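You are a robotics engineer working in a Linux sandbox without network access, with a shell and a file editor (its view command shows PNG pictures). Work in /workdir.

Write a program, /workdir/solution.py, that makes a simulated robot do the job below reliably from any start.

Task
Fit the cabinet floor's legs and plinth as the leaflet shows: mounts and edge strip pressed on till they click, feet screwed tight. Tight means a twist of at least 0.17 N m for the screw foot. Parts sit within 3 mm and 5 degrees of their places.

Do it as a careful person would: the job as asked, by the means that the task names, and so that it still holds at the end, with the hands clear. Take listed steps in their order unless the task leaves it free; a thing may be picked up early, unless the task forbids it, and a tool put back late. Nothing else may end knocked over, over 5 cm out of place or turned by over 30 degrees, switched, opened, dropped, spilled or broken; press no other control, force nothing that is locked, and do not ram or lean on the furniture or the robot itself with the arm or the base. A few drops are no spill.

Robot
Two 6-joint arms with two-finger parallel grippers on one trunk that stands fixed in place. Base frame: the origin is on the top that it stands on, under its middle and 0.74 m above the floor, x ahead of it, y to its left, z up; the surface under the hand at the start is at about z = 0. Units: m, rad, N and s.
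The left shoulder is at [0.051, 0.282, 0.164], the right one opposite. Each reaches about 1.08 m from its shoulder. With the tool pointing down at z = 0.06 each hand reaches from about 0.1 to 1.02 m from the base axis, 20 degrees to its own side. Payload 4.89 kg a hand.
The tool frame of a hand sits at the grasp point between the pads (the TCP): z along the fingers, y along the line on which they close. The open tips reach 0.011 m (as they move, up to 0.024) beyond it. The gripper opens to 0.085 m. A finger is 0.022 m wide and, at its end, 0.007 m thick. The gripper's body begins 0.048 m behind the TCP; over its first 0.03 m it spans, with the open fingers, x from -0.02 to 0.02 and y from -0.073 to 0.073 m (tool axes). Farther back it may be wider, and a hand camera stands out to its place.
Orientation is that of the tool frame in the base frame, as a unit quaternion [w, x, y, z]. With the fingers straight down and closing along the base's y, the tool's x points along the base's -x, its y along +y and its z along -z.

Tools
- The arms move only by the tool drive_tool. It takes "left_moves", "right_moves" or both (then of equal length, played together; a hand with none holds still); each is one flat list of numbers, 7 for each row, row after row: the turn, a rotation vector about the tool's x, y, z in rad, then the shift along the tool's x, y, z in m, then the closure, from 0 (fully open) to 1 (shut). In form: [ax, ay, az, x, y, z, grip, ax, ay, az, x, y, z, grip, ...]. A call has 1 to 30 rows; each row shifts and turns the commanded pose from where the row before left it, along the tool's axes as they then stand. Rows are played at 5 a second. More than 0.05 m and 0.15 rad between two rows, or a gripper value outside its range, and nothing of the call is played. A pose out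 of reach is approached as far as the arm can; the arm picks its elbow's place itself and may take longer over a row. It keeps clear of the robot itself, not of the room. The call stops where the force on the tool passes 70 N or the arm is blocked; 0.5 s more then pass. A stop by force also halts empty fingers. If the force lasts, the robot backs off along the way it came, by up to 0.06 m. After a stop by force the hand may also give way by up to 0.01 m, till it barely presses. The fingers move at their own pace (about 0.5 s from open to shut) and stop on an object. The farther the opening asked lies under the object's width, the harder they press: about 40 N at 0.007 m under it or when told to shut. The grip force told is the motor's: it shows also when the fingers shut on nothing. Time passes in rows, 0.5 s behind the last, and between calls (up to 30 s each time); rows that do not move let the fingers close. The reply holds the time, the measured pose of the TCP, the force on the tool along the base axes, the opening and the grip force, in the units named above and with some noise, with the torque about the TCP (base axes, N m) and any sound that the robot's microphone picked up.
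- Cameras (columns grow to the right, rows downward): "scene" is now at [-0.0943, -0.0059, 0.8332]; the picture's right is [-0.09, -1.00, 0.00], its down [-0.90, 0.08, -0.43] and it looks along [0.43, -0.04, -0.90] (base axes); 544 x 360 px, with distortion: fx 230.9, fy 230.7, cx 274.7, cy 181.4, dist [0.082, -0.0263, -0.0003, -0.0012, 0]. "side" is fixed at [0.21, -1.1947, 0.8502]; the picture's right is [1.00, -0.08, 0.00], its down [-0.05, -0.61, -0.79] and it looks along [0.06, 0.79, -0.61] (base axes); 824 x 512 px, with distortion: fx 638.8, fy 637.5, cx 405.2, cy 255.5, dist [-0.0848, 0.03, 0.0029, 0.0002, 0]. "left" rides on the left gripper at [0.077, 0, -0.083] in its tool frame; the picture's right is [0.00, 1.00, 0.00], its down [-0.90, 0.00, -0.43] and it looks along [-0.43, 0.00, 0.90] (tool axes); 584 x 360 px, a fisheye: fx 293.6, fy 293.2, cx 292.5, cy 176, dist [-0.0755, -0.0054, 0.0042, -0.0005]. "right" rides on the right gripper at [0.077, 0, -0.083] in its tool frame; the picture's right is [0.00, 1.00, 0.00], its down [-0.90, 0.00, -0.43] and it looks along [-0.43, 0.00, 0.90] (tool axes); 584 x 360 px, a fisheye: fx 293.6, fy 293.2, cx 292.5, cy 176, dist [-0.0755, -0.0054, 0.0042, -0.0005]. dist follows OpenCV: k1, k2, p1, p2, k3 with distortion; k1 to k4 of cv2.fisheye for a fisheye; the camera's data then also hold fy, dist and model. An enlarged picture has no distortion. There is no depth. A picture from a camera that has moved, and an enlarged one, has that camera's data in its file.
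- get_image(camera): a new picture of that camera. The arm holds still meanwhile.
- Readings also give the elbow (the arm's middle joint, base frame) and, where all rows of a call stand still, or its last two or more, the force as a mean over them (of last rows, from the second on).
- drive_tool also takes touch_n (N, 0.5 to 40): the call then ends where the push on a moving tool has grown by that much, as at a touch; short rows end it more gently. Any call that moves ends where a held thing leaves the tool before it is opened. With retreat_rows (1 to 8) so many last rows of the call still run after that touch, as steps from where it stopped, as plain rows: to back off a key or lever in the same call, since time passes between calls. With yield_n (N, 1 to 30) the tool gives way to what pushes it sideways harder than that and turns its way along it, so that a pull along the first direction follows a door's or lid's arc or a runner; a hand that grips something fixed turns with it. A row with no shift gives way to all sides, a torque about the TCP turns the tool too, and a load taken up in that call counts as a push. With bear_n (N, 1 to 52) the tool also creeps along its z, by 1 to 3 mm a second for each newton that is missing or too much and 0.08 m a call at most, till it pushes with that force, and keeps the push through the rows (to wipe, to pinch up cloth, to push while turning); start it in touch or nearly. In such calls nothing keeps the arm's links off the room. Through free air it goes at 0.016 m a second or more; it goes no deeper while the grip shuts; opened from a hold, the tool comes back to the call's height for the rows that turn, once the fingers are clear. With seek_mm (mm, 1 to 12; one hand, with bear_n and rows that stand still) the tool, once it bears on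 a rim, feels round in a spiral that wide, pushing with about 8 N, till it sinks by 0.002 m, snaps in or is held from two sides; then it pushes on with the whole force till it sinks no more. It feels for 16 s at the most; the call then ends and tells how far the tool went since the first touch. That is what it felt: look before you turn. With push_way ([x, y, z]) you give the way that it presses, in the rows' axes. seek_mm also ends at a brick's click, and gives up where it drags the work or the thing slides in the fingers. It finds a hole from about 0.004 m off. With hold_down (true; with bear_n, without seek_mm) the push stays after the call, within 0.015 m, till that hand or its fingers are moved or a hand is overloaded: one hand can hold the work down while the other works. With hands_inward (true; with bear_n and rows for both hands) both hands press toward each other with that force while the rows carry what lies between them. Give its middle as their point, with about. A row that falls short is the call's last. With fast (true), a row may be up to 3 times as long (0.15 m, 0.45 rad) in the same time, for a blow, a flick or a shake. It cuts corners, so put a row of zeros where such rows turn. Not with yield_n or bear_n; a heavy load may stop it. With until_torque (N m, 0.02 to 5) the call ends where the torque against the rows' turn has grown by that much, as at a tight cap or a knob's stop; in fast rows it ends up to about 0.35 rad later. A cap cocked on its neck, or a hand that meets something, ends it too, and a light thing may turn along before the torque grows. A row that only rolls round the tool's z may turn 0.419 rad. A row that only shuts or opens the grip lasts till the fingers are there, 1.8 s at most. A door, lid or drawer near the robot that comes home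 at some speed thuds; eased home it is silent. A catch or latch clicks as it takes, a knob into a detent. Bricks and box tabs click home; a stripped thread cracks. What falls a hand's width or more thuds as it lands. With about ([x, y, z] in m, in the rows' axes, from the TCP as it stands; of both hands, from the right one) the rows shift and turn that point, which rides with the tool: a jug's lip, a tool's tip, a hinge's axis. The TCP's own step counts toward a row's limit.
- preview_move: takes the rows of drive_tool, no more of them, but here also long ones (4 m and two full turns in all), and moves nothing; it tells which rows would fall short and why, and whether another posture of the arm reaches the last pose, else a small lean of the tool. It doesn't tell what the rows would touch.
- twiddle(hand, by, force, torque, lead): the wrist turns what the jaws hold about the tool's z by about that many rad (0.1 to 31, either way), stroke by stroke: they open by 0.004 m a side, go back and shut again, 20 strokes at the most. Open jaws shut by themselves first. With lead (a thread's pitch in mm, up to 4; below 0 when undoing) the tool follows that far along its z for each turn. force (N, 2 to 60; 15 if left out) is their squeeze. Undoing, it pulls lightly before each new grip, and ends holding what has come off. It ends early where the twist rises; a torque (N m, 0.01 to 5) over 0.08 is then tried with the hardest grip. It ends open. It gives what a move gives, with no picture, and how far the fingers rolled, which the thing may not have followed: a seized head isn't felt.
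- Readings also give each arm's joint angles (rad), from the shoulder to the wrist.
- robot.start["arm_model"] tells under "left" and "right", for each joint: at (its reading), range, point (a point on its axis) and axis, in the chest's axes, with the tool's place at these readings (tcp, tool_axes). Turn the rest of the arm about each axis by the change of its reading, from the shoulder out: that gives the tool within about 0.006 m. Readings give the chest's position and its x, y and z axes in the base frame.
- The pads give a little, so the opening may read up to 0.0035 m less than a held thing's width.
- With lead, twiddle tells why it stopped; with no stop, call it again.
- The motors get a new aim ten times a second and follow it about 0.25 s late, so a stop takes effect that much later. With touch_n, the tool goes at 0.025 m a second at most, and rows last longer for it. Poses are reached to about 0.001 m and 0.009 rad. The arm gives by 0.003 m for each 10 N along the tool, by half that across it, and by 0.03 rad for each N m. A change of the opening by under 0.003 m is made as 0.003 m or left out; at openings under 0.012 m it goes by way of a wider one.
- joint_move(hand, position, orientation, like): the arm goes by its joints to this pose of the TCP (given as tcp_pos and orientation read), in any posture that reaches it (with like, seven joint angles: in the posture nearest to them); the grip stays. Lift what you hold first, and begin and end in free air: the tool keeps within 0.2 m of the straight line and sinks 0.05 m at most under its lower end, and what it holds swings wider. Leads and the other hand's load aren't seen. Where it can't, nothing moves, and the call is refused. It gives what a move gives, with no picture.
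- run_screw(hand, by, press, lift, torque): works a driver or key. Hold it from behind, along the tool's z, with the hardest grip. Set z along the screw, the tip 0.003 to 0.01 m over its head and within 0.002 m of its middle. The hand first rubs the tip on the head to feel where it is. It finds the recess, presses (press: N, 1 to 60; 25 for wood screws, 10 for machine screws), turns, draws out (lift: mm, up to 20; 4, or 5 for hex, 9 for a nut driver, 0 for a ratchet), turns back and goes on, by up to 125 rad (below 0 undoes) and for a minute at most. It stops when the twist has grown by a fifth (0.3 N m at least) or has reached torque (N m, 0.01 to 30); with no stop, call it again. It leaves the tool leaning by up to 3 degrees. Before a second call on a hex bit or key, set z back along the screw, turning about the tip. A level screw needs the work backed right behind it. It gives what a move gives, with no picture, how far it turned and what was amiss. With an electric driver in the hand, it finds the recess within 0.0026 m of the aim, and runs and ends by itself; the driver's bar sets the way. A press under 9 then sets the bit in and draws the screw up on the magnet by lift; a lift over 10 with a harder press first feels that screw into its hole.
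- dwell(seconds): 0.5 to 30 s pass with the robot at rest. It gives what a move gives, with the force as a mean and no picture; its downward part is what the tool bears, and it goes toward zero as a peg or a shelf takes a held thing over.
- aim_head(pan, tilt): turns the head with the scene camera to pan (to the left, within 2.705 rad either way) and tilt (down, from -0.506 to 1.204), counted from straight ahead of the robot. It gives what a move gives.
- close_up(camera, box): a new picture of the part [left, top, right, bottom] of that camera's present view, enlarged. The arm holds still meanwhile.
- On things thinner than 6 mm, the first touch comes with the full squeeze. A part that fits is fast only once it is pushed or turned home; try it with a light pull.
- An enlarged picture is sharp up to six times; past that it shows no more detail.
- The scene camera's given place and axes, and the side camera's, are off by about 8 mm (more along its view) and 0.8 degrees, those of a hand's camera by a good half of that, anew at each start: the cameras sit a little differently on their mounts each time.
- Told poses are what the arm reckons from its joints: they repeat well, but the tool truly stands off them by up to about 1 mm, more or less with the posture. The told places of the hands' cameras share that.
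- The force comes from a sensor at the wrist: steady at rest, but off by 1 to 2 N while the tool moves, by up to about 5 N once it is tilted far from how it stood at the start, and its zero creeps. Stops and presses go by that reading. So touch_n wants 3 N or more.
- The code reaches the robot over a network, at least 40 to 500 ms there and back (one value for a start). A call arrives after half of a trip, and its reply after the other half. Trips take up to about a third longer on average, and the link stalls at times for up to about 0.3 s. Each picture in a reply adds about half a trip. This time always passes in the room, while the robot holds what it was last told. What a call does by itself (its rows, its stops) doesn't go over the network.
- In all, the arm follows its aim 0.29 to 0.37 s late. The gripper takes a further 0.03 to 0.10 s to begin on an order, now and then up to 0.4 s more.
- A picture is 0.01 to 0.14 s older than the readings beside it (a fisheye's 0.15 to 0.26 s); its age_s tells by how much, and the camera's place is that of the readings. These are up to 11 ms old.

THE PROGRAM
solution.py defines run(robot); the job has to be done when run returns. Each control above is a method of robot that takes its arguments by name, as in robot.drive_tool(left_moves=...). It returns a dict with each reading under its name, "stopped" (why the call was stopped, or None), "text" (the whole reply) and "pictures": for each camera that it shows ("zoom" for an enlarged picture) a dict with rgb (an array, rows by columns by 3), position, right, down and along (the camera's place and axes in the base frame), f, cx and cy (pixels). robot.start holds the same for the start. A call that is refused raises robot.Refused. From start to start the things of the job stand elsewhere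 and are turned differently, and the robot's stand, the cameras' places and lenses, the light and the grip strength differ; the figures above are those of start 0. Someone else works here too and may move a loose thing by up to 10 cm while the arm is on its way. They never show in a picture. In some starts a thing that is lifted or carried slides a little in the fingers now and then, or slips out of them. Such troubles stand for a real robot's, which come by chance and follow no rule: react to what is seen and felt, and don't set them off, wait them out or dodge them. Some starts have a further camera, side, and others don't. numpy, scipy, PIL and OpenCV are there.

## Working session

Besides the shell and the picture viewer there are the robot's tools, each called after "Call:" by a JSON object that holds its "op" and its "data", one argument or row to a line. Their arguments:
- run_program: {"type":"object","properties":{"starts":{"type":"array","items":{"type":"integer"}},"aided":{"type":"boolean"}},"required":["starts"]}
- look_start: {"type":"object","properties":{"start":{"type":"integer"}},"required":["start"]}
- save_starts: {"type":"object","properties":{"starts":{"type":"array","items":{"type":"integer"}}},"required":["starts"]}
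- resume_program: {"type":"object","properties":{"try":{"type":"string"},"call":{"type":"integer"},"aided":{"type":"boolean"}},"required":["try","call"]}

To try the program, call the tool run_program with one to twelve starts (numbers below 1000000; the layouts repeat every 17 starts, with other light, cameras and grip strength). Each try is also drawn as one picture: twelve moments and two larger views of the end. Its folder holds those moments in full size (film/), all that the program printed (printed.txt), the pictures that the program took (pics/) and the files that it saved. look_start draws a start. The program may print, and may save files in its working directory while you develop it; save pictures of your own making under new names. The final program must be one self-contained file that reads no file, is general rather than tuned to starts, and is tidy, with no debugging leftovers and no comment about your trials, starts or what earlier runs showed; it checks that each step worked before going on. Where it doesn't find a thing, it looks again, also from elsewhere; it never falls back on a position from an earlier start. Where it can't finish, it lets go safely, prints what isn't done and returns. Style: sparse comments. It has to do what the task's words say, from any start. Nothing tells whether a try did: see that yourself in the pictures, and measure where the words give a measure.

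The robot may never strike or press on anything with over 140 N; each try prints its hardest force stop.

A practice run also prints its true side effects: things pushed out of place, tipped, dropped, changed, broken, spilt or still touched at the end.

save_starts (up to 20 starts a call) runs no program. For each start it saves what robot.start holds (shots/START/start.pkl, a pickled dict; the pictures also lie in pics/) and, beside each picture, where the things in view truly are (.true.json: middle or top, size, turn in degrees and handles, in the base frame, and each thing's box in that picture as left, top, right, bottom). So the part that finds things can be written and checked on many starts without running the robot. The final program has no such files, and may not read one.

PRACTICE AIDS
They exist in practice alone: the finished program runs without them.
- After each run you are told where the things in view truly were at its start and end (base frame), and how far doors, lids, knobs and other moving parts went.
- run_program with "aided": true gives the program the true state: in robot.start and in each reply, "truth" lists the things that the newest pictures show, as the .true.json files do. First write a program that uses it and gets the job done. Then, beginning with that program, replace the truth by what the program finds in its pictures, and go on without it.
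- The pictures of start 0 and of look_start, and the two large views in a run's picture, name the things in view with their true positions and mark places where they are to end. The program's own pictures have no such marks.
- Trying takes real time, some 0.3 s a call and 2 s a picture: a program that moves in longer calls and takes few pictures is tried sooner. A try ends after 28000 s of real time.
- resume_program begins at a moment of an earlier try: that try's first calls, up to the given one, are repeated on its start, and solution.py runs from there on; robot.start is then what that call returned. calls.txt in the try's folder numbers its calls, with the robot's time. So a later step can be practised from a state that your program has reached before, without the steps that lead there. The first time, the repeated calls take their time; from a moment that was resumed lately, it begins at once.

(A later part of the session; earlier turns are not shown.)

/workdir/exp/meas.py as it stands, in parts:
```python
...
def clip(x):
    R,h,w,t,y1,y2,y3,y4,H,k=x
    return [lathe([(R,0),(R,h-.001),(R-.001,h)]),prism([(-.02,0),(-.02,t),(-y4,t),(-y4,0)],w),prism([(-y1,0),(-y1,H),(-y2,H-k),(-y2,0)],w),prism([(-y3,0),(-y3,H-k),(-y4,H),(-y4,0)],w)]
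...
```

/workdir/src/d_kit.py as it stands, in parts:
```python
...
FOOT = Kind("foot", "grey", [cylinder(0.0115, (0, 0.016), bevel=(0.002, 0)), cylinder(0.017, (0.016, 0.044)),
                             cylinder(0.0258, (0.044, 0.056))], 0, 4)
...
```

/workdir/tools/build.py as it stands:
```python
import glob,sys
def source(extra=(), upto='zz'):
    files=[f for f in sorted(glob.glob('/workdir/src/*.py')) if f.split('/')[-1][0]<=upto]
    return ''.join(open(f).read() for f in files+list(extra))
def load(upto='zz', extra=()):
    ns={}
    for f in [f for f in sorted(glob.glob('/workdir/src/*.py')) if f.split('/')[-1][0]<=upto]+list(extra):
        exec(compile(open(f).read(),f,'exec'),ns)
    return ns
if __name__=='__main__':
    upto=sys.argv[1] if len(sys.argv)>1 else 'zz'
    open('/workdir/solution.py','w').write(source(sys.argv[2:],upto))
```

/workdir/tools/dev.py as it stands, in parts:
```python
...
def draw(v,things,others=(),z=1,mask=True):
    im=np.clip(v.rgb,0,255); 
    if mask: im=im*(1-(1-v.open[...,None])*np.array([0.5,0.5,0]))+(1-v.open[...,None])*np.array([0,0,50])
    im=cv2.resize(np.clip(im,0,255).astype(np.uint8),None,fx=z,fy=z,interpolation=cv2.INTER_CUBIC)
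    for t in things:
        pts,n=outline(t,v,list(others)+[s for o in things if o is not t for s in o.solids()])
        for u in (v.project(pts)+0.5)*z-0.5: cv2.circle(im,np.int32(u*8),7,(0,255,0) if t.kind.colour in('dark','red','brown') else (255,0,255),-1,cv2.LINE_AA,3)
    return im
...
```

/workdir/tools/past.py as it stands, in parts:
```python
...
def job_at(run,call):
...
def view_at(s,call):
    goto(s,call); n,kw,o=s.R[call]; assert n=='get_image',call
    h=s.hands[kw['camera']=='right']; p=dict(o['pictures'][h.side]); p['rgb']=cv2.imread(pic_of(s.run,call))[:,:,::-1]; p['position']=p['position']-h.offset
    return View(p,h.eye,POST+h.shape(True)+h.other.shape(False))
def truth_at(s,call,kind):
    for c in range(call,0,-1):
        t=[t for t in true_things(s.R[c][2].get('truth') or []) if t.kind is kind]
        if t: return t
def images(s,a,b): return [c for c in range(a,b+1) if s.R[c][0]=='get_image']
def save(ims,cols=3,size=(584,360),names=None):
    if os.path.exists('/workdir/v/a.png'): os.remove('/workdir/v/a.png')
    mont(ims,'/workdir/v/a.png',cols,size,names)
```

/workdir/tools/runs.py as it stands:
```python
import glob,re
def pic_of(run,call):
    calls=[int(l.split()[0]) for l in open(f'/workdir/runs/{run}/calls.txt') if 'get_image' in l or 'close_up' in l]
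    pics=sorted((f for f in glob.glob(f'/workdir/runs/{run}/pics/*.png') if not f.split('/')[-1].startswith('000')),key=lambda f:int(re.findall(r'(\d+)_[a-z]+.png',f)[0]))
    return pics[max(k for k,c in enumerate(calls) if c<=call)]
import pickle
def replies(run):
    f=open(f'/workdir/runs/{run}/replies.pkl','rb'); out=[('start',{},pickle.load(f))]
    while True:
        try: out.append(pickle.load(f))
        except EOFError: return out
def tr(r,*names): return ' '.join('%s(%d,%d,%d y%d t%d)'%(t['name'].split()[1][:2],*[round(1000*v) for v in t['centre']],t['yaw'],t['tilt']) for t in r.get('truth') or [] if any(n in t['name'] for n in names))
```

```bash
cd /workdir; grep -vE "^ *[0-9]+ #[0-9]+ +[lr] \{" runs/036_start6/log.txt | cut -c1-330 | sed -n '/survey/p;/fill/,$p' | grep -vE "follow_panel|check_hold|lower|watch|look" | head -40; echo; grep -vE "^ *[0-9]+ #[0-9]+ +[lr] \{" runs/036_start16/log.txt | cut -c1-200 | sed -n '/fill.*board/,$p' | grep -vE "follow_panel|lower|watch" | head -36
```

```text
  120 #39 survey pa78(304.3,-63.7,11.6) bo76(290.6,110.9,46.6) le92(600,-84,133.3) bl79(250.7,229.6,12.7) bl68(251.2,-432.8,12.7) mo92(109.5,82.8,18.9) mo84(368.6,-282.4,25.2) mo84(246.9,-325.3,32.1) st75(289.4,-309.9,7.3) cl76(546.4,260.4,13.9) cl72(448.1,-533.6,13.3) fo89(393.1,-392.9,27.5) fo86(105.7,187.9,19.4) fo85(349.9,29
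  208 #80 fill ======== mount True loose 0 [3.1s]
  208 #80 next_move left mount (246.9,-325.3,32.1) cost 4.6 w34 lean 23,48 detour to (430.3,220.0,11.1) 
  219 #83 inspect err (-0.1,-0.6,-1.0) yaw 0.6 tilt 93.6/94 
  230 #87 take True gap 34.1 
  244 #94 inspect err (-0.7,0.7,-0.7) yaw -0.2 tilt 32.0/32 
  244 #94 next_move left mount (420.3,220.7,27.3) cost 1.5 w34 lean 17,15 FINAL to (250.3,40.1,20.7) 
  248 #96 inspect err (-0.4,0.5,-0.3) yaw -0.3 tilt 32.1/32 
  257 #100 take True gap 33.1 
  283 #116 click_in True h (0.3) 
  287 #119 fill ======== mount True loose 0 [3.1s]
  287 #119 next_move right mount (111.7,287.1,19.8) cost 3.5 w34 lean 20,43 detour to (460.0,369.7,11.1) 
  298 #122 inspect err (-0.0,0.7,0.0) yaw 0.1 tilt 94.9/95 
  308 #126 take True gap 33.6 
  324 #133 inspect err (0.8,-0.0,-0.8) yaw 0.1 tilt 32.1/32 
  324 #133 next_move left mount (461.8,382.0,27.2) cost 1.6 w34 lean 17,15 FINAL to (358.0,-167.8,21.5) 
  335 #136 inspect err (0.5,0.3,-1.2) yaw 0.2 tilt 32.3/32 
  345 #140 take True gap 34.1 
  375 #156 click_in True h (-0.8) 
  382 #161 fill ======== mount True loose 0 [3.9s]
  382 #161 next_move NONE [3.2s]
  396 #166 review err (0.4,0.3,-0.2) yaw -0.5 tilt 107.7/108 
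  396 #166 next_move NONE [3.0s]
  404 #169 review err (0.3,0.2,-0.1) yaw -0.4 tilt 108.1/108 
  404 #169 next_move NONE [3.0s]
  412 #172 review err (0.3,0.1,-0.2) yaw -0.3 tilt 108.0/108 
  412 #172 next_move NONE [3.2s]
  420 #175 review err (0.2,0.2,-0.1) yaw -0.4 tilt 108.1/108 
  420 #175 next_move NONE [3.4s]
  428 #178 review err (0.3,0.2,-0.3) yaw -0.5 tilt 108.0/108 
  428 #178 next_move NONE [3.6s]
  437 #181 review err (0.4,0.3,-0.0) yaw -0.4 tilt 108.3/108 
  437 #181 next_move NONE [3.5s]
  446 #184 review err (0.4,0.3,-0.4) yaw -0.2 tilt 108.2/108 
  446 #184 next_move NONE [3.3s]
  454 #187 review err (0.4,0.3,-0.7) yaw -0.3 tilt 108.1/108 
  454 #187 next_move NONE [3.2s]
  464 #191 review err (0.3,0.4,-0.2) yaw -0.3 tilt 108.2/108 
  464 #191 next_move NONE [3.6s]
  473 #194 review err (0.3,0.4,-0.4) yaw -0.3 tilt 108.1/108 

 1194 #492 fill ======== board True loose 0 
 1197 #494 look (282.6,-79.7,68.0) True 
 1202 #496 look (282.6,-79.7,68.0) True 
 1202 #496 track_plinth 0.95 err (-0.5,-3.2,0.7) yaw -0.1 tilt 6.0/6 off (1.5,0.7,-0.0) lean 6.3 
 1202 #496 next_move right strip (275.0,-157.2,8.3) cost 6.6 w18 lean 50,50 detour to (300.0,-220.0,0.0) 
 1212 #499 inspect err (-1.6,-0.8,0.4) yaw -0.2 tilt 0.2/0 
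 1224 #504 take SETBACK the right arm was held up (stopped in row 7 (right hand): the held thing left the tool; the commanded pose is now the measured one)
 1227 #506 look (160.0,-160.0,20.0) True 
 1227 #506 search strip True 
 1227 #506 next_move right strip (268.0,-164.9,7.4) cost 2.8 w18 lean 20,20 FINAL to (283.6,-86.0,94.5) 
 1239 #511 look (268.0,-164.9,7.4) True 
 1239 #511 review err (1.0,-1.4,1.7) yaw 0.0 tilt 0.2/0 
 1239 #511 inspect err (1.0,-1.4,1.7) yaw 0.0 tilt 0.2/0 
 1239 #511 take False gap 26.0 
 1239 #511 next_move NONE 
 1242 #513 look (268.0,-159.4,9.7) True 
 1246 #515 look (268.0,-159.4,9.7) True 
 1246 #515 review err (-0.1,-3.5,0.7) yaw -0.0 tilt 0.3/0 
 1246 #515 next_move NONE 
 1246 #516 look (266.9,-161.5,8.7) True 
 1252 #518 look (266.9,-161.5,8.7) True 
 1252 #518 review err (0.1,-3.4,0.5) yaw -0.0 tilt 0.3/0 
 1252 #518 next_move NONE 
 1252 #519 look (267.1,-161.4,8.5) True 
 1258 #521 look (267.1,-161.4,8.5) True 
 1258 #521 review err (0.3,-3.3,0.5) yaw -0.1 tilt 0.3/0 
 1258 #521 next_move NONE 
 1258 #522 look (267.3,-161.3,8.5) True 
 1263 #524 look (267.3,-161.3,8.5) True 
 1263 #524 review err (0.8,-3.3,-0.1) yaw -0.0 tilt 0.6/0 
 1263 #524 next_move NONE 
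 1263 #525 look (267.8,-161.3,7.9) True 
 1267 #527 look (267.8,-161.3,7.9) True 
 1267 #527 review err (0.7,-3.3,-0.1) yaw -0.0 tilt 0.6/0 
 1267 #527 next_move NONE 
 1267 #528 look (267.7,-161.3,7.9) True 
```

```bash
cd /workdir && cat src/g_find.py; sed -n 1,100p src/d_kit.py
```

```text
# ---------------------------------------------------------------- finding things by their silhouettes

def level_grid(centre, cell, half):
    x, y = np.meshgrid(*(np.arange(-n, n + 1) * cell for n in half))
    return np.add(centre, np.dstack([x, y, 0 * x]))


def find_bench(views):
    """The rectangle of the plane z = 0 that holds the most bench and the least of anything else."""
    grid = level_grid((0.35, 0, 0), 0.01, (65, 100)).reshape(-1, 3)
    seen = shown = 0
    for view in views:
        uv = view.project(grid)
        clear = sample(view.open, uv)
        seen, shown = seen + clear, shown + clear * sample(view.colour("bench"), uv)
    votes, options = (shown - 0.35 * seen) / np.maximum(seen, 1), []
    for angle in np.radians(np.arange(-44, 46, 2)):
        cells = np.int32((grid @ rot(Z * angle))[:, :2] / 0.01 + 150.5)
        table = np.bincount(cells @ (300, 1), votes, 300 * 300).reshape(300, 300)
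        spans = [(0, 300), (120, 180)]
        for axis in 0, 1, 0, 1:
            total = np.r_[0, np.cumsum(np.moveaxis(table, axis, 0)[:, slice(*spans[1 - axis])].sum(1))]
            end = (total - np.minimum.accumulate(total)).argmax()
            spans[axis] = end - total[end::-1].argmin(), end
        options.append((table[slice(*spans[0]), slice(*spans[1])].sum(), angle, (np.array(spans) - 150.5) * 0.01))
    _, angle, (x, y) = max(options, key=lambda o: o[0])
    return box(x + (0.01, -0.01), y + (0.01, -0.01), 1).at(spin(angle))


class Layers:
    """What the views show of one colour, laid on a level grid through the height of a kind of thing."""

    def __init__(self, kind, views, bench, known, centre, span):
        self.kind, self.cell = kind, min(0.001 + kind.radius / 50, 0.006) * (2 if np.max(span) > 0.3 else 1)
        self.centre = np.array([*centre[:2], apply(kind.rests[0], kind.middle)[2]])
        self.half, self.span = int((1.4 * kind.radius + 0.012) / self.cell), np.int32(np.broadcast_to(span, 2) / self.cell)
        grid = level_grid(self.centre, self.cell, self.span + self.half)
        known = [t for t in known if t.kind is not BLOCK and (t.kind is not PANEL or kind.colour not in ("dark", "red"))]
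        self.layers = []
        for view in views:
            camera, uv = view.T[:3, 3], view.project(grid)
            far, height = np.linalg.norm(grid - camera, axis=2), camera[2] - self.centre[2]
            weight = sample(view.open, uv) * above(height / far, 0.5, 0.1) * 0.4 / far
            if height > self.centre[2] + 0.05 and weight.max() > 0.1:
                weight *= bench.distance(camera + (grid - camera) * camera[2] / height) < 0
                for things, grow in (known, 0.002), ([t for t in known if t.kind in (LEAFLET, CARTON)], 0.015):
                    weight *= cv2.dilate(self.shadow(things, camera, far.shape), None, iterations=math.ceil(grow / self.cell)) == 0
                weight = np.float32(weight)
                self.layers.append((camera, weight, weight * sample(view.colour(kind.colour), uv)))
        self.layers = sorted(self.layers, key=lambda layer: -layer[1].sum())[:4 if np.max(span) < 0.3 else None]

    def shadow(self, things, camera, shape):
        mask = np.zeros(shape, np.uint8)
        for thing in things:
            for pts in thing.kind.corners:
                p = apply(thing.T, pts) - camera
                p = camera + p * ((self.centre[2] - camera[2]) / np.minimum(p[:, 2:], -0.03))
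                p = (p - self.centre)[:, :2] / self.cell + (shape[1] // 2, shape[0] // 2)
                cv2.fillConvexPoly(mask, cv2.convexHull(np.int32(p * 16)), 1, cv2.LINE_8, 4)
        return mask

    def merge(self):
        weight, shown = (sum(layer[k] for layer in self.layers) for k in (1, 2))
        seen = np.minimum(weight / 0.5, 1)
        self.layers = [(self.centre + 100 * Z, seen, seen * (shown / (weight + 1e-6)) ** 2)]

    def overlap(self, T):
        """For each shift of the pose over the grid, how well the silhouettes cover the colour, from 0 to 1."""
        thing, size = Thing(self.kind, moved(T, self.centre * (1, 1, 0))), 2 * self.half + 1
        both = either = least = 0
        for camera, weight, shown in self.layers:
            mask = np.float32(self.shadow([thing], camera, (size, size)))
            rim = cv2.dilate(mask, None, iterations=int((0.008 + self.kind.radius / 20) / self.cell))
            mask = (mask + cv2.erode(mask, None)) / 2
            both = both + cv2.matchTemplate(shown, mask, cv2.TM_CCORR)
            either = either + cv2.matchTemplate(weight, mask, cv2.TM_CCORR) + cv2.matchTemplate(shown, rim - mask, cv2.TM_CCORR)
            least += 0.6 * mask.sum() / len(self.layers)
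        return both / np.maximum(either, least + 1)

    def best(self, poses):
        """The score and pose of the best match among the poses and all their shifts."""
        scores = np.array([self.overlap(T) for T in poses])
        return self.pick(poses, scores)[:2]

    def slide(self, T):
        """The pose, moved along the thing's length to where it covers the most of the colour."""
        reach, length = int(0.35 / self.cell), round(2 * self.kind.radius / self.cell)
        pts = apply(T, self.kind.middle + np.outer(np.arange(-reach, reach + 1) * self.cell, X))
        cells = (pts - self.centre)[:, :2] / self.cell + self.span + self.half
        votes = sum(sample(shown - 0.5 * weight, cells) for _, weight, shown in self.layers)
        cover = np.convolve(votes, np.ones(length), "same")
        return T @ shift(self.cell * (np.flatnonzero(cover > cover.max() - 0.5).mean() - reach - (1 - length % 2) / 2))

    def pick(self, poses, scores):
        k, row, col = np.unravel_index(scores.argmax(), scores.shape)
        x, y = self.centre[:2] + ((col, row) - self.span) * self.cell
        return scores.max(), moved(poses[k], (x, y, 0)), row, col


def turned(kind, rest, arc):
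    """The rest at headings so close that the thing's ends move by arc from one to the next."""
    period = kind.period if abs(rest[2, 2]) > 0.999 else 2 * math.pi
    n = max(1, round(period * kind.radius / arc))
    return [spin(period * k / n) @ rest for k in range(n)]


def spots(kind, views, bench, known, count):
    """Likely poses of a kind of thing anywhere on the bench, the best first."""
    layers = Layers(kind, views, bench, known, (0.36, 0), (0.46, 0.8))
    if not layers.layers:
        return []
    layers.merge()
    poses = turned(kind, kind.rests[0], 0.04 if kind.radius < 0.1 or kind is LEAFLET else 0.012)
    scores, out = np.array([layers.overlap(T) for T in poses]), []
    while len(out) < count + 6:
        score, T, row, col = layers.pick(poses, scores)
        if score < 0.12:
            break
        out.append(T)
        n = int(min(1.1 * kind.radius, 0.1) / layers.cell)
        scores[:, max(0, row - n):row + n, max(0, col - n):col + n] = 0
    return out


def facing_views(thing, views, most=5):
    ways = [view.T[:3, 3] - thing.centre() for view in views]
    near = sorted(range(len(views)), key=lambda k: np.linalg.norm(ways[k]))
    return [views[k] for k in near if unit(ways[k])[2] > 0.4][:most + 3]


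def refine(thing, views, bench, known):
    """The thing as fitted to the views, with a score from 0 to 1; it keeps its tilt unless it clearly lies askew."""
    fits, axes = [], rot(Z * yaw_of(thing.T))
    for tilt, lift in [(0.008, 0.0008)] + [(0.15, 0.004)] * (thing.kind in (MOUNT, CLIP, FOOT, STRIP)):
        seen = Thing(thing.kind, thing.T)
        seen.views = views
        spread = [0.008 if thing.kind is STRIP else tilt, tilt, 0.2, 0.005, 0.005, lift]
        counts = fit([seen], views, [s for t in known for s in t.solids()], spread, 0.006, axes)
        layers = Layers(thing.kind, views, bench, known, seen.centre(), 0)
        if counts.any() and layers.layers:
            seen.score = 0.6 * layers.best([moved(seen.T, seen.centre() * (-1, -1, 0))])[0] + 0.4 * support(counts)
            seen.backing = support(counts[:1])
        fits.append(seen)
        if seen.score > 0.85:
            break
    return max(fits, key=lambda t: t.score + 0.04 * (t is fits[0]))


def propped(T):
    """Poses near a mount's in which it might lean on other things, rolled about its axis and tipped."""
    level = unit(np.cross(Z, T[:3, 2]) + 1e-3 * X)
    turns = [rot(Z * yaw) @ rot(level * tip) @ T[:3, :3] @ rot(Z * roll)
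             for yaw in (-0.25, 0, 0.25) for tip in (-0.25, 0, 0.25) for roll in np.arange(8) * math.pi / 8]
    return [MOUNT.resting(R, lift) for R in turns for lift in (0, 0.006)]


def identify(kind, views, bench, known, T):
    """The thing that best explains the pictures near a likely pose."""
    look = lambda T, span: Layers(kind, views, bench, known, apply(T, kind.middle), span)
    layers = look(T, 0.012 + kind.radius * (0.5 if kind is STRIP else 0.2))
    if not layers.layers:
        return Thing(kind, T)
    if kind.radius < 0.05:
        below = [t.T[2, 3] + t.kind.corners[0][:, 2].max() for t in known if t.kind in (PANEL, BLOCK)
                 and t.solids()[0].distance(layers.centre * (1, 1, 0) + 0.01 * Z) < 0]
        rests = kind.rests + [moved(rest, Z * level) for level in below[:1] for rest in kind.rests[:5]]
        trials = sorted((layers.best(turned(kind, rest, 0.012)) for rest in rests), key=lambda t: -t[0])
        trials = [t for t in trials[:3] if t[0] > trials[0][0] - 0.12]
    else:
        for step in (0.15, 0.05, 0.02) if kind is LEAFLET else (0.04, 0.015):
            ends = (0, math.pi) if step > 0.1 else (0,)
            trials = [layers.best([spin(yaw_of(T) + k * step + end) @ kind.rests[0] for k in range(-3, 4) for end in ends])]
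            T = layers.slide(trials[0][1]) if kind is STRIP else trials[0][1]
            trials, layers = [(trials[0][0], T)], look(T, 0.03)
    things = [Thing(kind, T, score) for score, T in trials]
    if kind not in (LEAFLET, CARTON):
        things = [refine(t, facing_views(t, views), bench, known) if t.score > 0.3 else t for t in things]
    best = max(things, key=lambda t: t.score)
    if kind is MOUNT and 0.5 < best.score < 0.82:
        layers = look(best.T, 0.008)
        for _, T in sorted((layers.best([T]) for T in propped(best.T)), key=lambda t: -t[0])[:4]:
            things.append(refine(Thing(kind, T), facing_views(best, views), bench, known))
    return max(things, key=lambda t: t.score)


def find(kind, views, bench, known, count):
    """Up to count things of a kind that are not among the known ones."""
    found = []
    for T in spots(kind, views, bench, known, count):
        sure = [t for t in found if t.score > 0.76]
        if len(sure) >= count:
            break
        thing = identify(kind, views, bench, known + sure, T)
        rivals = [t for t in found if np.linalg.norm(thing.centre() - t.centre()) < min(0.8 * kind.radius, 0.1)]
        if thing.score > max([0.3] + [t.score for t in rivals]):
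            found = [t for t in found if t not in rivals] + [thing]
    return sorted(found, key=lambda t: -t.score)[:count + 1]


# ---------------------------------------------------------------- the kit and its surroundings

class Kind:
    """A shape with its colour, the turn after which it looks the same, and how many there are."""

    def __init__(self, name, colour, solids, period, count=1, sides=None):
        self.name, self.colour, self.solids, self.period, self.count = name, colour, solids, period, count
        self.sides = sides or colour
        self.corners = [s.corners() for s in solids]
        pts = np.vstack(self.corners)
        self.middle = (pts.min(0) + pts.max(0)) / 2
        self.radius = np.linalg.norm(pts - self.middle, axis=1).max()
        self.edges = np.vstack([s.edges(0.0015 if self.radius < 0.1 else 0.003) for s in solids])
        self.rests = [self.resting(np.eye(3))]
        self.stable = list(self.rests)

    def resting(self, R, level=0.0):
        """The pose, centred over the origin, in which the thing touches a level surface."""
        T = pose(R, -R @ self.middle)
        return moved(T, Z * (level - apply(T, np.vstack(self.corners))[:, 2].min()))

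    def balls(self, T):
        """Small balls over the thing's surface, for checking the way while it is carried."""
        pts = self.edges[:, 0]
        pts = pts[np.unique(np.floor(pts / 0.012 + 0.5), axis=0, return_index=True)[1]]
        return np.column_stack([apply(T, pts), np.tile((0.0015, 0.001), (len(pts), 1))])


class Thing:
    def __init__(self, kind, T, score=0.0):
        self.kind, self.T, self.views, self.score, self.backing = kind, T, [], score, 0.0

    def centre(self):
        return apply(self.T, self.kind.middle)

    def solids(self, grow=0.0):
        return [s.at(self.T, grow) for s in self.kind.solids]


def tipped(degrees, roll=0.0):
    return rot(X * math.radians(degrees)) @ rot(Z * math.radians(roll))


SEATS = [(x, y) for y in (-0.052, 0.052) for x in (-0.105, 0.105)]
HOLES = [(x + side, y) for x, y in SEATS for side in (-0.016, 0.016)]

PANEL = Kind("panel", "white", [box(0.15, 0.1, (-0.018, 0))], 2 * math.pi)
MOUNT = Kind("mount", "dark", [box(0.029, 0.021, (0, 0.0045), 0.008), cylinder(0.017, (0.0045, 0.05), bevel=(0, 0.001))]
             + [cylinder(0.005, (-0.011, 0), x, bevel=(0.0017, 0)) for x in (-0.016, 0.016)], math.pi, 4)
CLIP = Kind("clip", "red", [cylinder(0.022, (0, 0.022)), box(0.012, (-0.0486, -0.018), (0, 0.0035)),
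                            box(0.012, (-0.0317, -0.028), (0, 0.03)), box(0.012, (-0.049, -0.0448), (0, 0.03))],
            2 * math.pi, 2)
FOOT = Kind("foot", "grey", [cylinder(0.0115, (0, 0.016), bevel=(0.002, 0)), cylinder(0.017, (0.016, 0.044)),
                             cylinder(0.0258, (0.044, 0.056))], 0, 4)
BOARD = Kind("board", "brown", [box(0.148, 0.006, (0, 0.078))], math.pi)
STRIP = Kind("strip", "grey", [box(0.1515, 0.00925, (0, 0.015))], math.pi, sides="pale")
BLOCK = Kind("block", "wood", [box(0.079, 0.079, (0, 0.024))], math.pi / 2, 2)
CARTON = Kind("carton", "grey", [box(0.055, 0.04, (0, 0.06))], math.pi)
LEAFLET = Kind("leaflet", "grey", [box(0.21, 0.002, (0, 0.297)).at(pose(tipped(-27), (0, -0.095, 0.001))),
                                   box(0.21, 0.0965, (0, 0.004))], 2 * math.pi)
STAND = [box(0.108, 0.021, (-0.008, 0.02))]
PROP = [box(0.21, (0.02, 0.1), (0, 0.22)), box(0.21, (-0.035, 0.1), (0, 0.11))]

# The ways in which each thing may lie, the usual ones first.
PANEL.rests = [PANEL.resting(np.eye(3), 0.003)]
BOARD.rests = [BOARD.resting(np.eye(3), 0.008)] + BOARD.rests
FOOT.rests += [FOOT.resting(tipped(72)), FOOT.resting(tipped(180))]
MOUNT.rests = [MOUNT.resting(tipped(95)), MOUNT.resting(tipped(0), 0.013), MOUNT.resting(tipped(32)),
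               MOUNT.resting(tipped(105, 90)), MOUNT.resting(tipped(180)), MOUNT.resting(tipped(90), 0.011)]
CLIP.rests += [CLIP.resting(tipped(172)), CLIP.resting(tipped(90) @ rot(Z * 1.37)), CLIP.resting(tipped(90) @ rot(Z * -1.37))]
MOUNT.stable = [MOUNT.rests[0], MOUNT.rests[2]]
FOOT.stable = FOOT.rests + [FOOT.resting(tipped(72, roll)) for roll in range(30, 180, 30)]


def panel_edges():
    """The top's rim, seen from behind or against the brown front, and the holes."""
    rim = PANEL.edges[(PANEL.edges[:, 0, 2] > -1e-6)]
    rim[rim[:, 0, 1] < -0.0999, 1] = -Z
    way = ring(1, 0, 16)
    return np.vstack([rim] + [np.stack([0.0056 * way + (x, y, 0), 0 * way - Z, 0 * way + Z, -way, np.cross(Z, way)], 1)
                              for x, y in HOLES])


PANEL.edges = panel_edges()
BLOCK.edges = BLOCK.edges[BLOCK.edges[:, 0, 2] > 0.0239]
BLOCK.edges[:, 1:3] = Z, -Z
```

```bash
cd /workdir && grep -vE "^ *[0-9]+ #[0-9]+ +[lr] \{" runs/036_start27/log.txt | cut -c1-170 | tac | sed '/fill.*foot True/q' | tac | grep -vE "follow_panel|lower|watch" | head -24; cat > exp/m3.py <<'E'
import sys; sys.path[:0]=['/workdir/tools']
from past import *
ims=[];names=[]
for run,calls in ('036_start6',(163,166)),('036_start16',(505,518)):
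    s=job_at(run,calls[0])
    cs=images(s,*calls)[:1]+images(s,*calls)[-1:]
    for c in cs: ims.append(np.clip(view_at(s,c).rgb,0,255).astype(np.uint8)); names.append(f'{run} {c}')
s=job_at('036_start27',905)
for c in images(s,880,905)[-2:]: ims.append(np.clip(view_at(s,c).rgb,0,255).astype(np.uint8)); names.append(f'27 {c}')
save(ims,2,names=names)
E
OMP_NUM_THREADS=1 python exp/m3.py
```

```text
 1092 #760 fill ======== foot True loose 0 [3.1s]
 1095 #762 look (440.0,-600.0,20.0) True 
 1095 #762 search foot True 
 1095 #762 next_move right foot (460.6,-583.3,27.9) cost 22.7 w34 lean 46,62 detour to (526.6,-520.0,11.1) 
 1100 #764 inspect err (0.0,-0.2,-0.2) yaw 0.0 tilt 180.0/180 
 1108 #768 take True gap 33.8 
 1112 #770 check_hold 0.93 err (2.0,0.9,-0.3) yaw 0.0 tilt 71.8/72 hold (-0.1,10.8,16.3) 
 1120 #775 inspect err (1.7,0.7,-0.4) yaw 0.0 tilt 72.0/72 
 1120 #775 next_move right foot (500.7,-520.3,19.6) cost 2.7 w51 lean 22,50 FINAL to (316.5,-273.7,55.2) 
 1124 #777 inspect err (1.9,0.6,-0.4) yaw 0.0 tilt 72.2/72 
 1132 #781 take True gap 51.1 
 1141 #787 check_hold 0.59 err (4.4,4.7,1.4) yaw 0.0 tilt 16.1/0 hold (-1.0,8.6,51.2) 
 1143 #790 check_hold 0.49 err (1.1,-0.1,0.0) yaw 0.0 tilt 14.2/13 hold (0.4,7.5,54.4) 
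 1146 #793 check_hold 0.59 err (1.4,-0.5,0.1) yaw 0.0 tilt 1.2/2 hold (0.2,6.8,54.7) 
 1149 #798 check_hold 0.66 err (-3.7,-6.2,-1.7) yaw 0.0 tilt 19.1/3 hold (1.1,4.4,59.7) 
 1153 #800 drop_in True h (14.1) 
 1174 #815 screw SETBACK a foot was not gripped well
 1186 #826 screw SETBACK a foot was not gripped well
 1199 #838 screw SETBACK a foot was not gripped well
 1211 #849 screw SETBACK a foot was not gripped well
 1223 #860 screw SETBACK a foot was not gripped well
 1235 #871 screw SETBACK a foot was not gripped well
 1247 #882 screw SETBACK a foot was not gripped well
 1259 #893 screw SETBACK a foot was not gripped well
```

View /workdir/v/a.png

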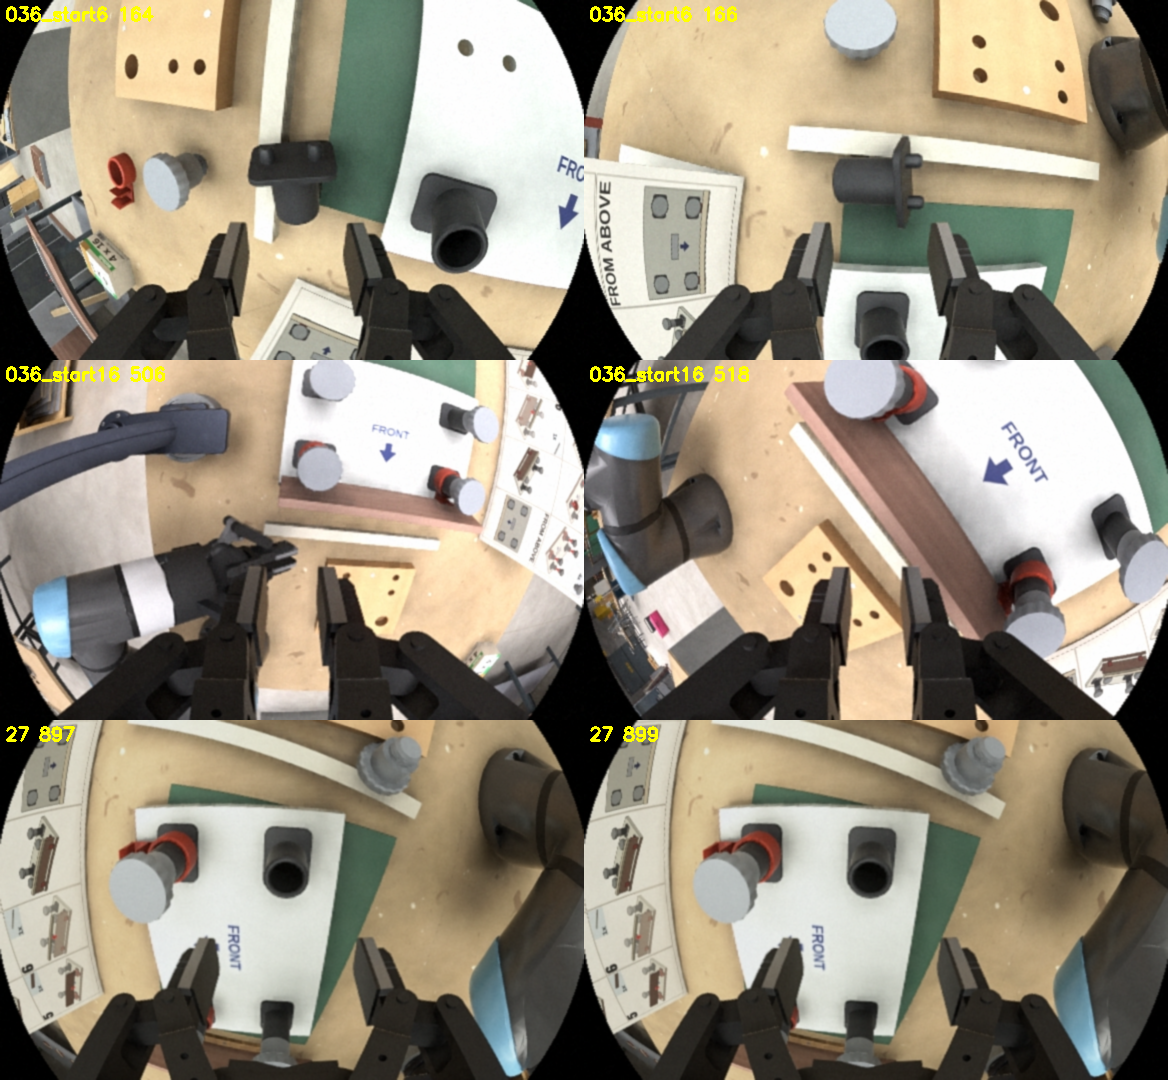

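```bash
cd /workdir && for f in runs/0{28,31,36}_start*/log.txt; do awk -v f=$f '/next_move/{k=$5" "$0; kind=$5} /SETBACK/ && /(left the tool|slipped)/ && !s[$2]++ {print substr(f,6,12), $1, $2, $3, kind, $14,$15,$16}' $f; done; sed -n '/#781 take/,/#815/p' runs/036_start27/log.txt | cut -c1-200; cat > exp/m3.py <<'E'
import sys; sys.path[:0]=['/workdir/tools']
from past import *
ims=[];names=[]
s=job_at('036_start27',785)
for c in images(s,786,799):
    v=view_at(s,c); im=draw(v,[t for t in truth_at(s,c,FOOT)],z=1,mask=False); ims.append(im); names.append(f'27 {c}')
save(ims,2,names=names)
E
OMP_NUM_THREADS=1 python exp/m3.py
```

```text
036_start15/ 656 #302 take foot 6 (left hand):
036_start16/ 1224 #504 take strip 7 (right hand):
036_start27/ 202 #137 take mount 6 (left hand):
036_start27/ 220 #144 take mount 7 (right hand):
036_start27/ 681 #486 take foot 6 (right hand):
 1132 #781 take True gap 51.1 
 1136 #783 follow_panel True err (-0.1,2.6,1.3) yaw 1.0 tilt 0.4/0 at (348.9,-159.5,22.3) 101.0 
 1138 #784      r {'touch_n': 6} 7 p (321.0,-267.3,151.9) F [0.1, -0.1, 3.3] T [0.39, -0.24, 0.07] gap 0.0511 q5 -0.394  
 1141 #785 watch from (139.5,239.8,-153.1) in tool 
 1141 #787 follow_panel True err (-0.0,0.7,1.8) yaw 0.2 tilt 0.3/0 at (349.0,-161.3,22.8) 100.2 
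 1141 #787 check_hold 0.59 err (4.4,4.7,1.4) yaw 0.0 tilt 16.1/0 hold (-1.0,8.6,51.2) 
 1143 #790 follow_panel True err (0.1,0.8,1.0) yaw 0.3 tilt 0.3/0 at (349.1,-161.1,22.0) 100.3 
 1143 #790 check_hold 0.49 err (1.1,-0.1,0.0) yaw 0.0 tilt 14.2/13 hold (0.4,7.5,54.4) 
 1146 #793 follow_panel True err (-0.2,0.5,1.5) yaw 0.2 tilt 0.4/0 at (348.8,-161.4,22.5) 100.2 
 1146 #793 check_hold 0.59 err (1.4,-0.5,0.1) yaw 0.0 tilt 1.2/2 hold (0.2,6.8,54.7) 
 1149 #798 follow_panel True err (-0.1,0.4,1.6) yaw 0.2 tilt 0.4/0 at (348.9,-161.5,22.6) 100.2 
 1149 #798 check_hold 0.66 err (-3.7,-6.2,-1.7) yaw 0.0 tilt 19.1/3 hold (1.1,4.4,59.7) 
 1153 #800      r {'touch_n': 4} 4 p (320.3,-270.8,131.2) F [-0.4, 0.4, 2.4] T [0.14, -0.21, 0.09] gap 0.0511 q5 -0.557  
 1153 #800 lower (14.1) 
 1153 #800 drop_in True h (14.1) 
 1156 #803 follow_panel True err (0.6,0.7,2.1) yaw 0.3 tilt 0.2/0 at (349.6,-161.2,23.1) 100.3 
 1167 #811 follow_panel True err (-0.5,0.6,1.2) yaw 0.2 tilt 0.0/0 at (348.5,-161.4,22.2) 100.2 
 1171 #813      l {'touch_n': 6} 13 p (315.5,-274.2,126.5) F [-0.8, 0.0, 0.2] T [0.0, -0.13, 0.0] gap 0.0659 q5 2.873  
 1174 #815 screw SETBACK a foot was not gripped well
```

View /workdir/v/a.png

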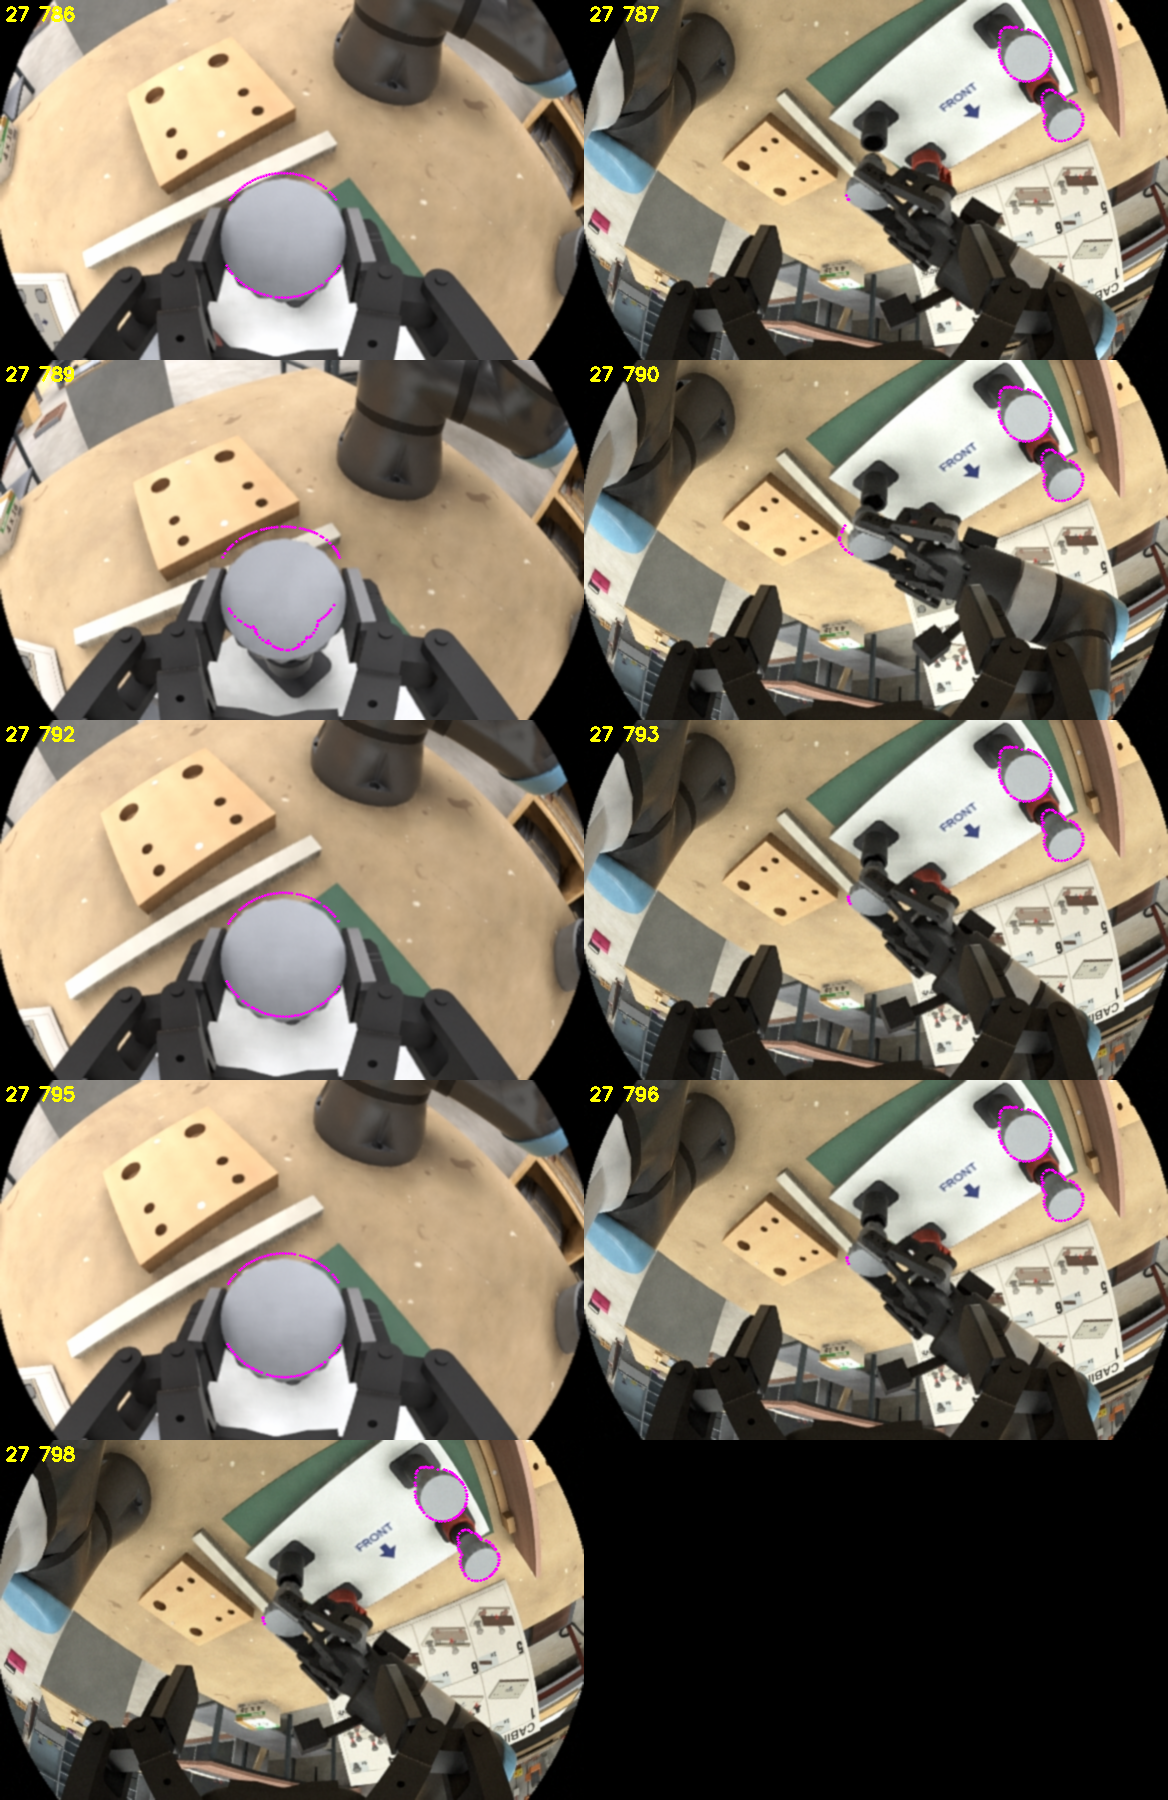

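```bash
cd /workdir && cat tools/replay.py tools/runs.py; sed -n 1,41p src/f_fit.py; sed -n 88,120p src/f_fit.py; cat runs/036_start*/log.txt | grep check_hold | awk '{print $4}' | sort -n | awk '{a[int($1*10)]++} END{for(k in a) print k/10,a[k]}' | sort -n | xargs
```

```text
"""Offline: ns, job = at(run, call) replays a run's own solution.py up to a call; from_ck loads a checkpoint into the present source."""
import sys,os,re,glob,pickle; sys.path[:0]=['/workdir/tools']
import numpy as np, cv2
from runs import replies, tr
import build
np.set_printoptions(precision=4,suppress=True,linewidth=170)
class End(BaseException): pass
class Replay:
    class Refused(Exception): pass
    def __init__(s,run,upto=10**9):
        s.R=replies(run); s.k=0; s.upto=upto; s.run=run
        s.pics=iter(sorted((f for f in glob.glob(f'/workdir/runs/{run}/pics/*.png') if not f.split('/')[-1].startswith('000')),key=lambda f:int(re.findall(r'(\d+)_[a-z]+.png',f)[0])))
        s.start=s.R[0][2]
        for c,p in s.start['pictures'].items(): p['rgb']=cv2.imread(f'/workdir/runs/{run}/pics/000_{c}.png')[...,::-1].copy()
    def __getattr__(s,name):
        def call(**kw):
            s.k+=1
            if s.k>s.upto or s.k>=len(s.R): raise End()
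            n,k0,r=s.R[s.k]; assert n==name,(s.k,n,name); r=dict(r); r['pictures']={c:dict(p,rgb=cv2.imread(next(s.pics))[...,::-1].copy()) for c,p in r['pictures'].items()}
            return r
        return call
def at(run,call,hook=None):
    os.makedirs('/tmp/replay',exist_ok=True); here=os.getcwd(); os.chdir('/tmp/replay')
    ns={}; exec(compile(open(f'/workdir/runs/{run}/solution.py').read(),'sol','exec'),ns); jobs=[]; init=ns['Job'].__init__
    ns['Job'].__init__=lambda s,r:(jobs.append(s),init(s,r))[1]; ns['print']=lambda *a,**k:None
    if hook: hook(ns)
    try: ns['run'](Replay(run,call))
    except End: pass
    os.chdir(here); return ns,jobs[0]
def from_ck(run,call=None):
    from mock import Mock
    import mock
    cks=sorted(int(re.findall(r'ck_(\d+)',f)[0]) for f in glob.glob(f'/workdir/runs/{run}/ck_*.pkl')); call=call or cks[-1]
    ck=pickle.load(open(f'/workdir/runs/{run}/ck_{call}.pkl','rb')); os.makedirs('/tmp/replay',exist_ok=True); here=os.getcwd(); os.chdir('/tmp/replay')
    ns=build.load(extra=['/workdir/exp/dbg.py']); os.chdir(here); R=Mock(int(run.split('start')[1])%17); R.start=ck['start']; R.r.update(ck['state']); job=ns['Job'](R); ns['restore'](job,ck)
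    R.T={h.side:h.T for h in job.hands}; return ns,job
def listing(job):
    for t in job.things: print(t.kind.name[:3],np.int32(np.round(t.centre()*1000)),'y%d t%d s%d'%(np.degrees(np.arctan2(t.T[1,0],t.T[0,0])),np.degrees(np.arccos(np.clip(t.T[2,2],-1,1))),100*t.score),end='; ')
    print()
import glob,re
def pic_of(run,call):
    calls=[int(l.split()[0]) for l in open(f'/workdir/runs/{run}/calls.txt') if 'get_image' in l or 'close_up' in l]
    pics=sorted((f for f in glob.glob(f'/workdir/runs/{run}/pics/*.png') if not f.split('/')[-1].startswith('000')),key=lambda f:int(re.findall(r'(\d+)_[a-z]+.png',f)[0]))
    return pics[max(k for k,c in enumerate(calls) if c<=call)]
import pickle
def replies(run):
    f=open(f'/workdir/runs/{run}/replies.pkl','rb'); out=[('start',{},pickle.load(f))]
    while True:
        try: out.append(pickle.load(f))
        except EOFError: return out
def tr(r,*names): return ' '.join('%s(%d,%d,%d y%d t%d)'%(t['name'].split()[1][:2],*[round(1000*v) for v in t['centre']],t['yaw'],t['tilt']) for t in r.get('truth') or [] if any(n in t['name'] for n in names))


# ---------------------------------------------------------------- fitting a shape to the edges in pictures

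def outline(thing, view, others):
    """The visible points of a thing's outline, with the outward way of each in the picture."""
    camera, e = view.T[:3, 3], thing.kind.edges
    facing = np.einsum("ijk,ik->ij", e[:, 1:3], apply(inv(thing.T), camera) - e[:, 0]) > 0
    e = e[facing[:, 0] != facing[:, 1]] @ thing.T[:3, :3].T
    pts = e[:, 0] + thing.T[:3, 3]
    if len(pts):
        uv = view.project(pts)
        keep = np.unique(np.floor(uv / 3) @ (1, 4096), return_index=True)[1]
        keep = keep[sample(view.open, uv[keep]) > 0.99]
        e, pts = e[keep], pts[keep]
    out = unit(np.cross(camera - pts, e[:, 4]))
    out *= np.sign((out * e[:, 3]).sum(1))[:, None]
    keep = ~hidden(pts, camera, others)
    if len(thing.kind.solids) > 1:
        keep &= ~hidden(pts + 0.0012 * out, camera, thing.solids(), np.arange(-0.06, 0.06, 0.003))
    pts, along, out = pts[keep], unit(e[keep, 4]), out[keep]
    uv = view.project(pts)
    normal = unit((view.project(pts + 1e-4 * along) - uv)[:, ::-1] * (1, -1))
    return pts, normal * np.sign(((view.project(pts + 1e-4 * out) - uv) * normal).sum(1))[:, None]


def find_edges(view, pts, normal, colour, reach):
    """Offset, in pixels along each normal, of the best step out of the colour; NaN where there is none."""
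    reach = np.clip(reach * view.focal[0] / np.linalg.norm(pts - view.T[:3, 3], axis=1, keepdims=True), 2.5, 30)
    s = np.arange(-int(reach.max()) - 4, int(reach.max()) + 5)
    uv = view.project(pts)[:, None] + normal[:, None] * s[:, None]
    step = np.linalg.norm(np.gradient(sample(view.rgb, uv), axis=1), axis=2)
    inside, clear = sample(view.colour(colour), uv), sample(view.open, uv)
    before, after = (np.roll(inside, 2 * k, 1) + np.roll(inside, 3 * k, 1) for k in (1, -1))
    peak = (step >= np.roll(step, 1, 1)) & (step > np.roll(step, -1, 1)) & (np.abs(s) <= reach) & (clear > 0.99)
    score = peak * np.sqrt(step) * before / 2 * (1 - 0.35 * after) * np.exp(-0.7 * (s / reach) ** 2)
    i, j = np.arange(len(pts)), np.clip(score.argmax(1), 1, len(s) - 2)
    a, b, c = step[i, j - 1], step[i, j], step[i, j + 1]
    return np.where((score[i, j] > 0.5) & (b > 2.5), s[j] + (a - c) / np.minimum(2 * (a - 2 * b + c), -1e-6), np.nan), reach[:, 0]


    return counts


def support(counts):
    return counts[:, 1].sum() / (counts[:, 0].sum() + 5)
0.4 3 0.5 3 0.6 10 0.7 77 0.8 150 0.9 108
```

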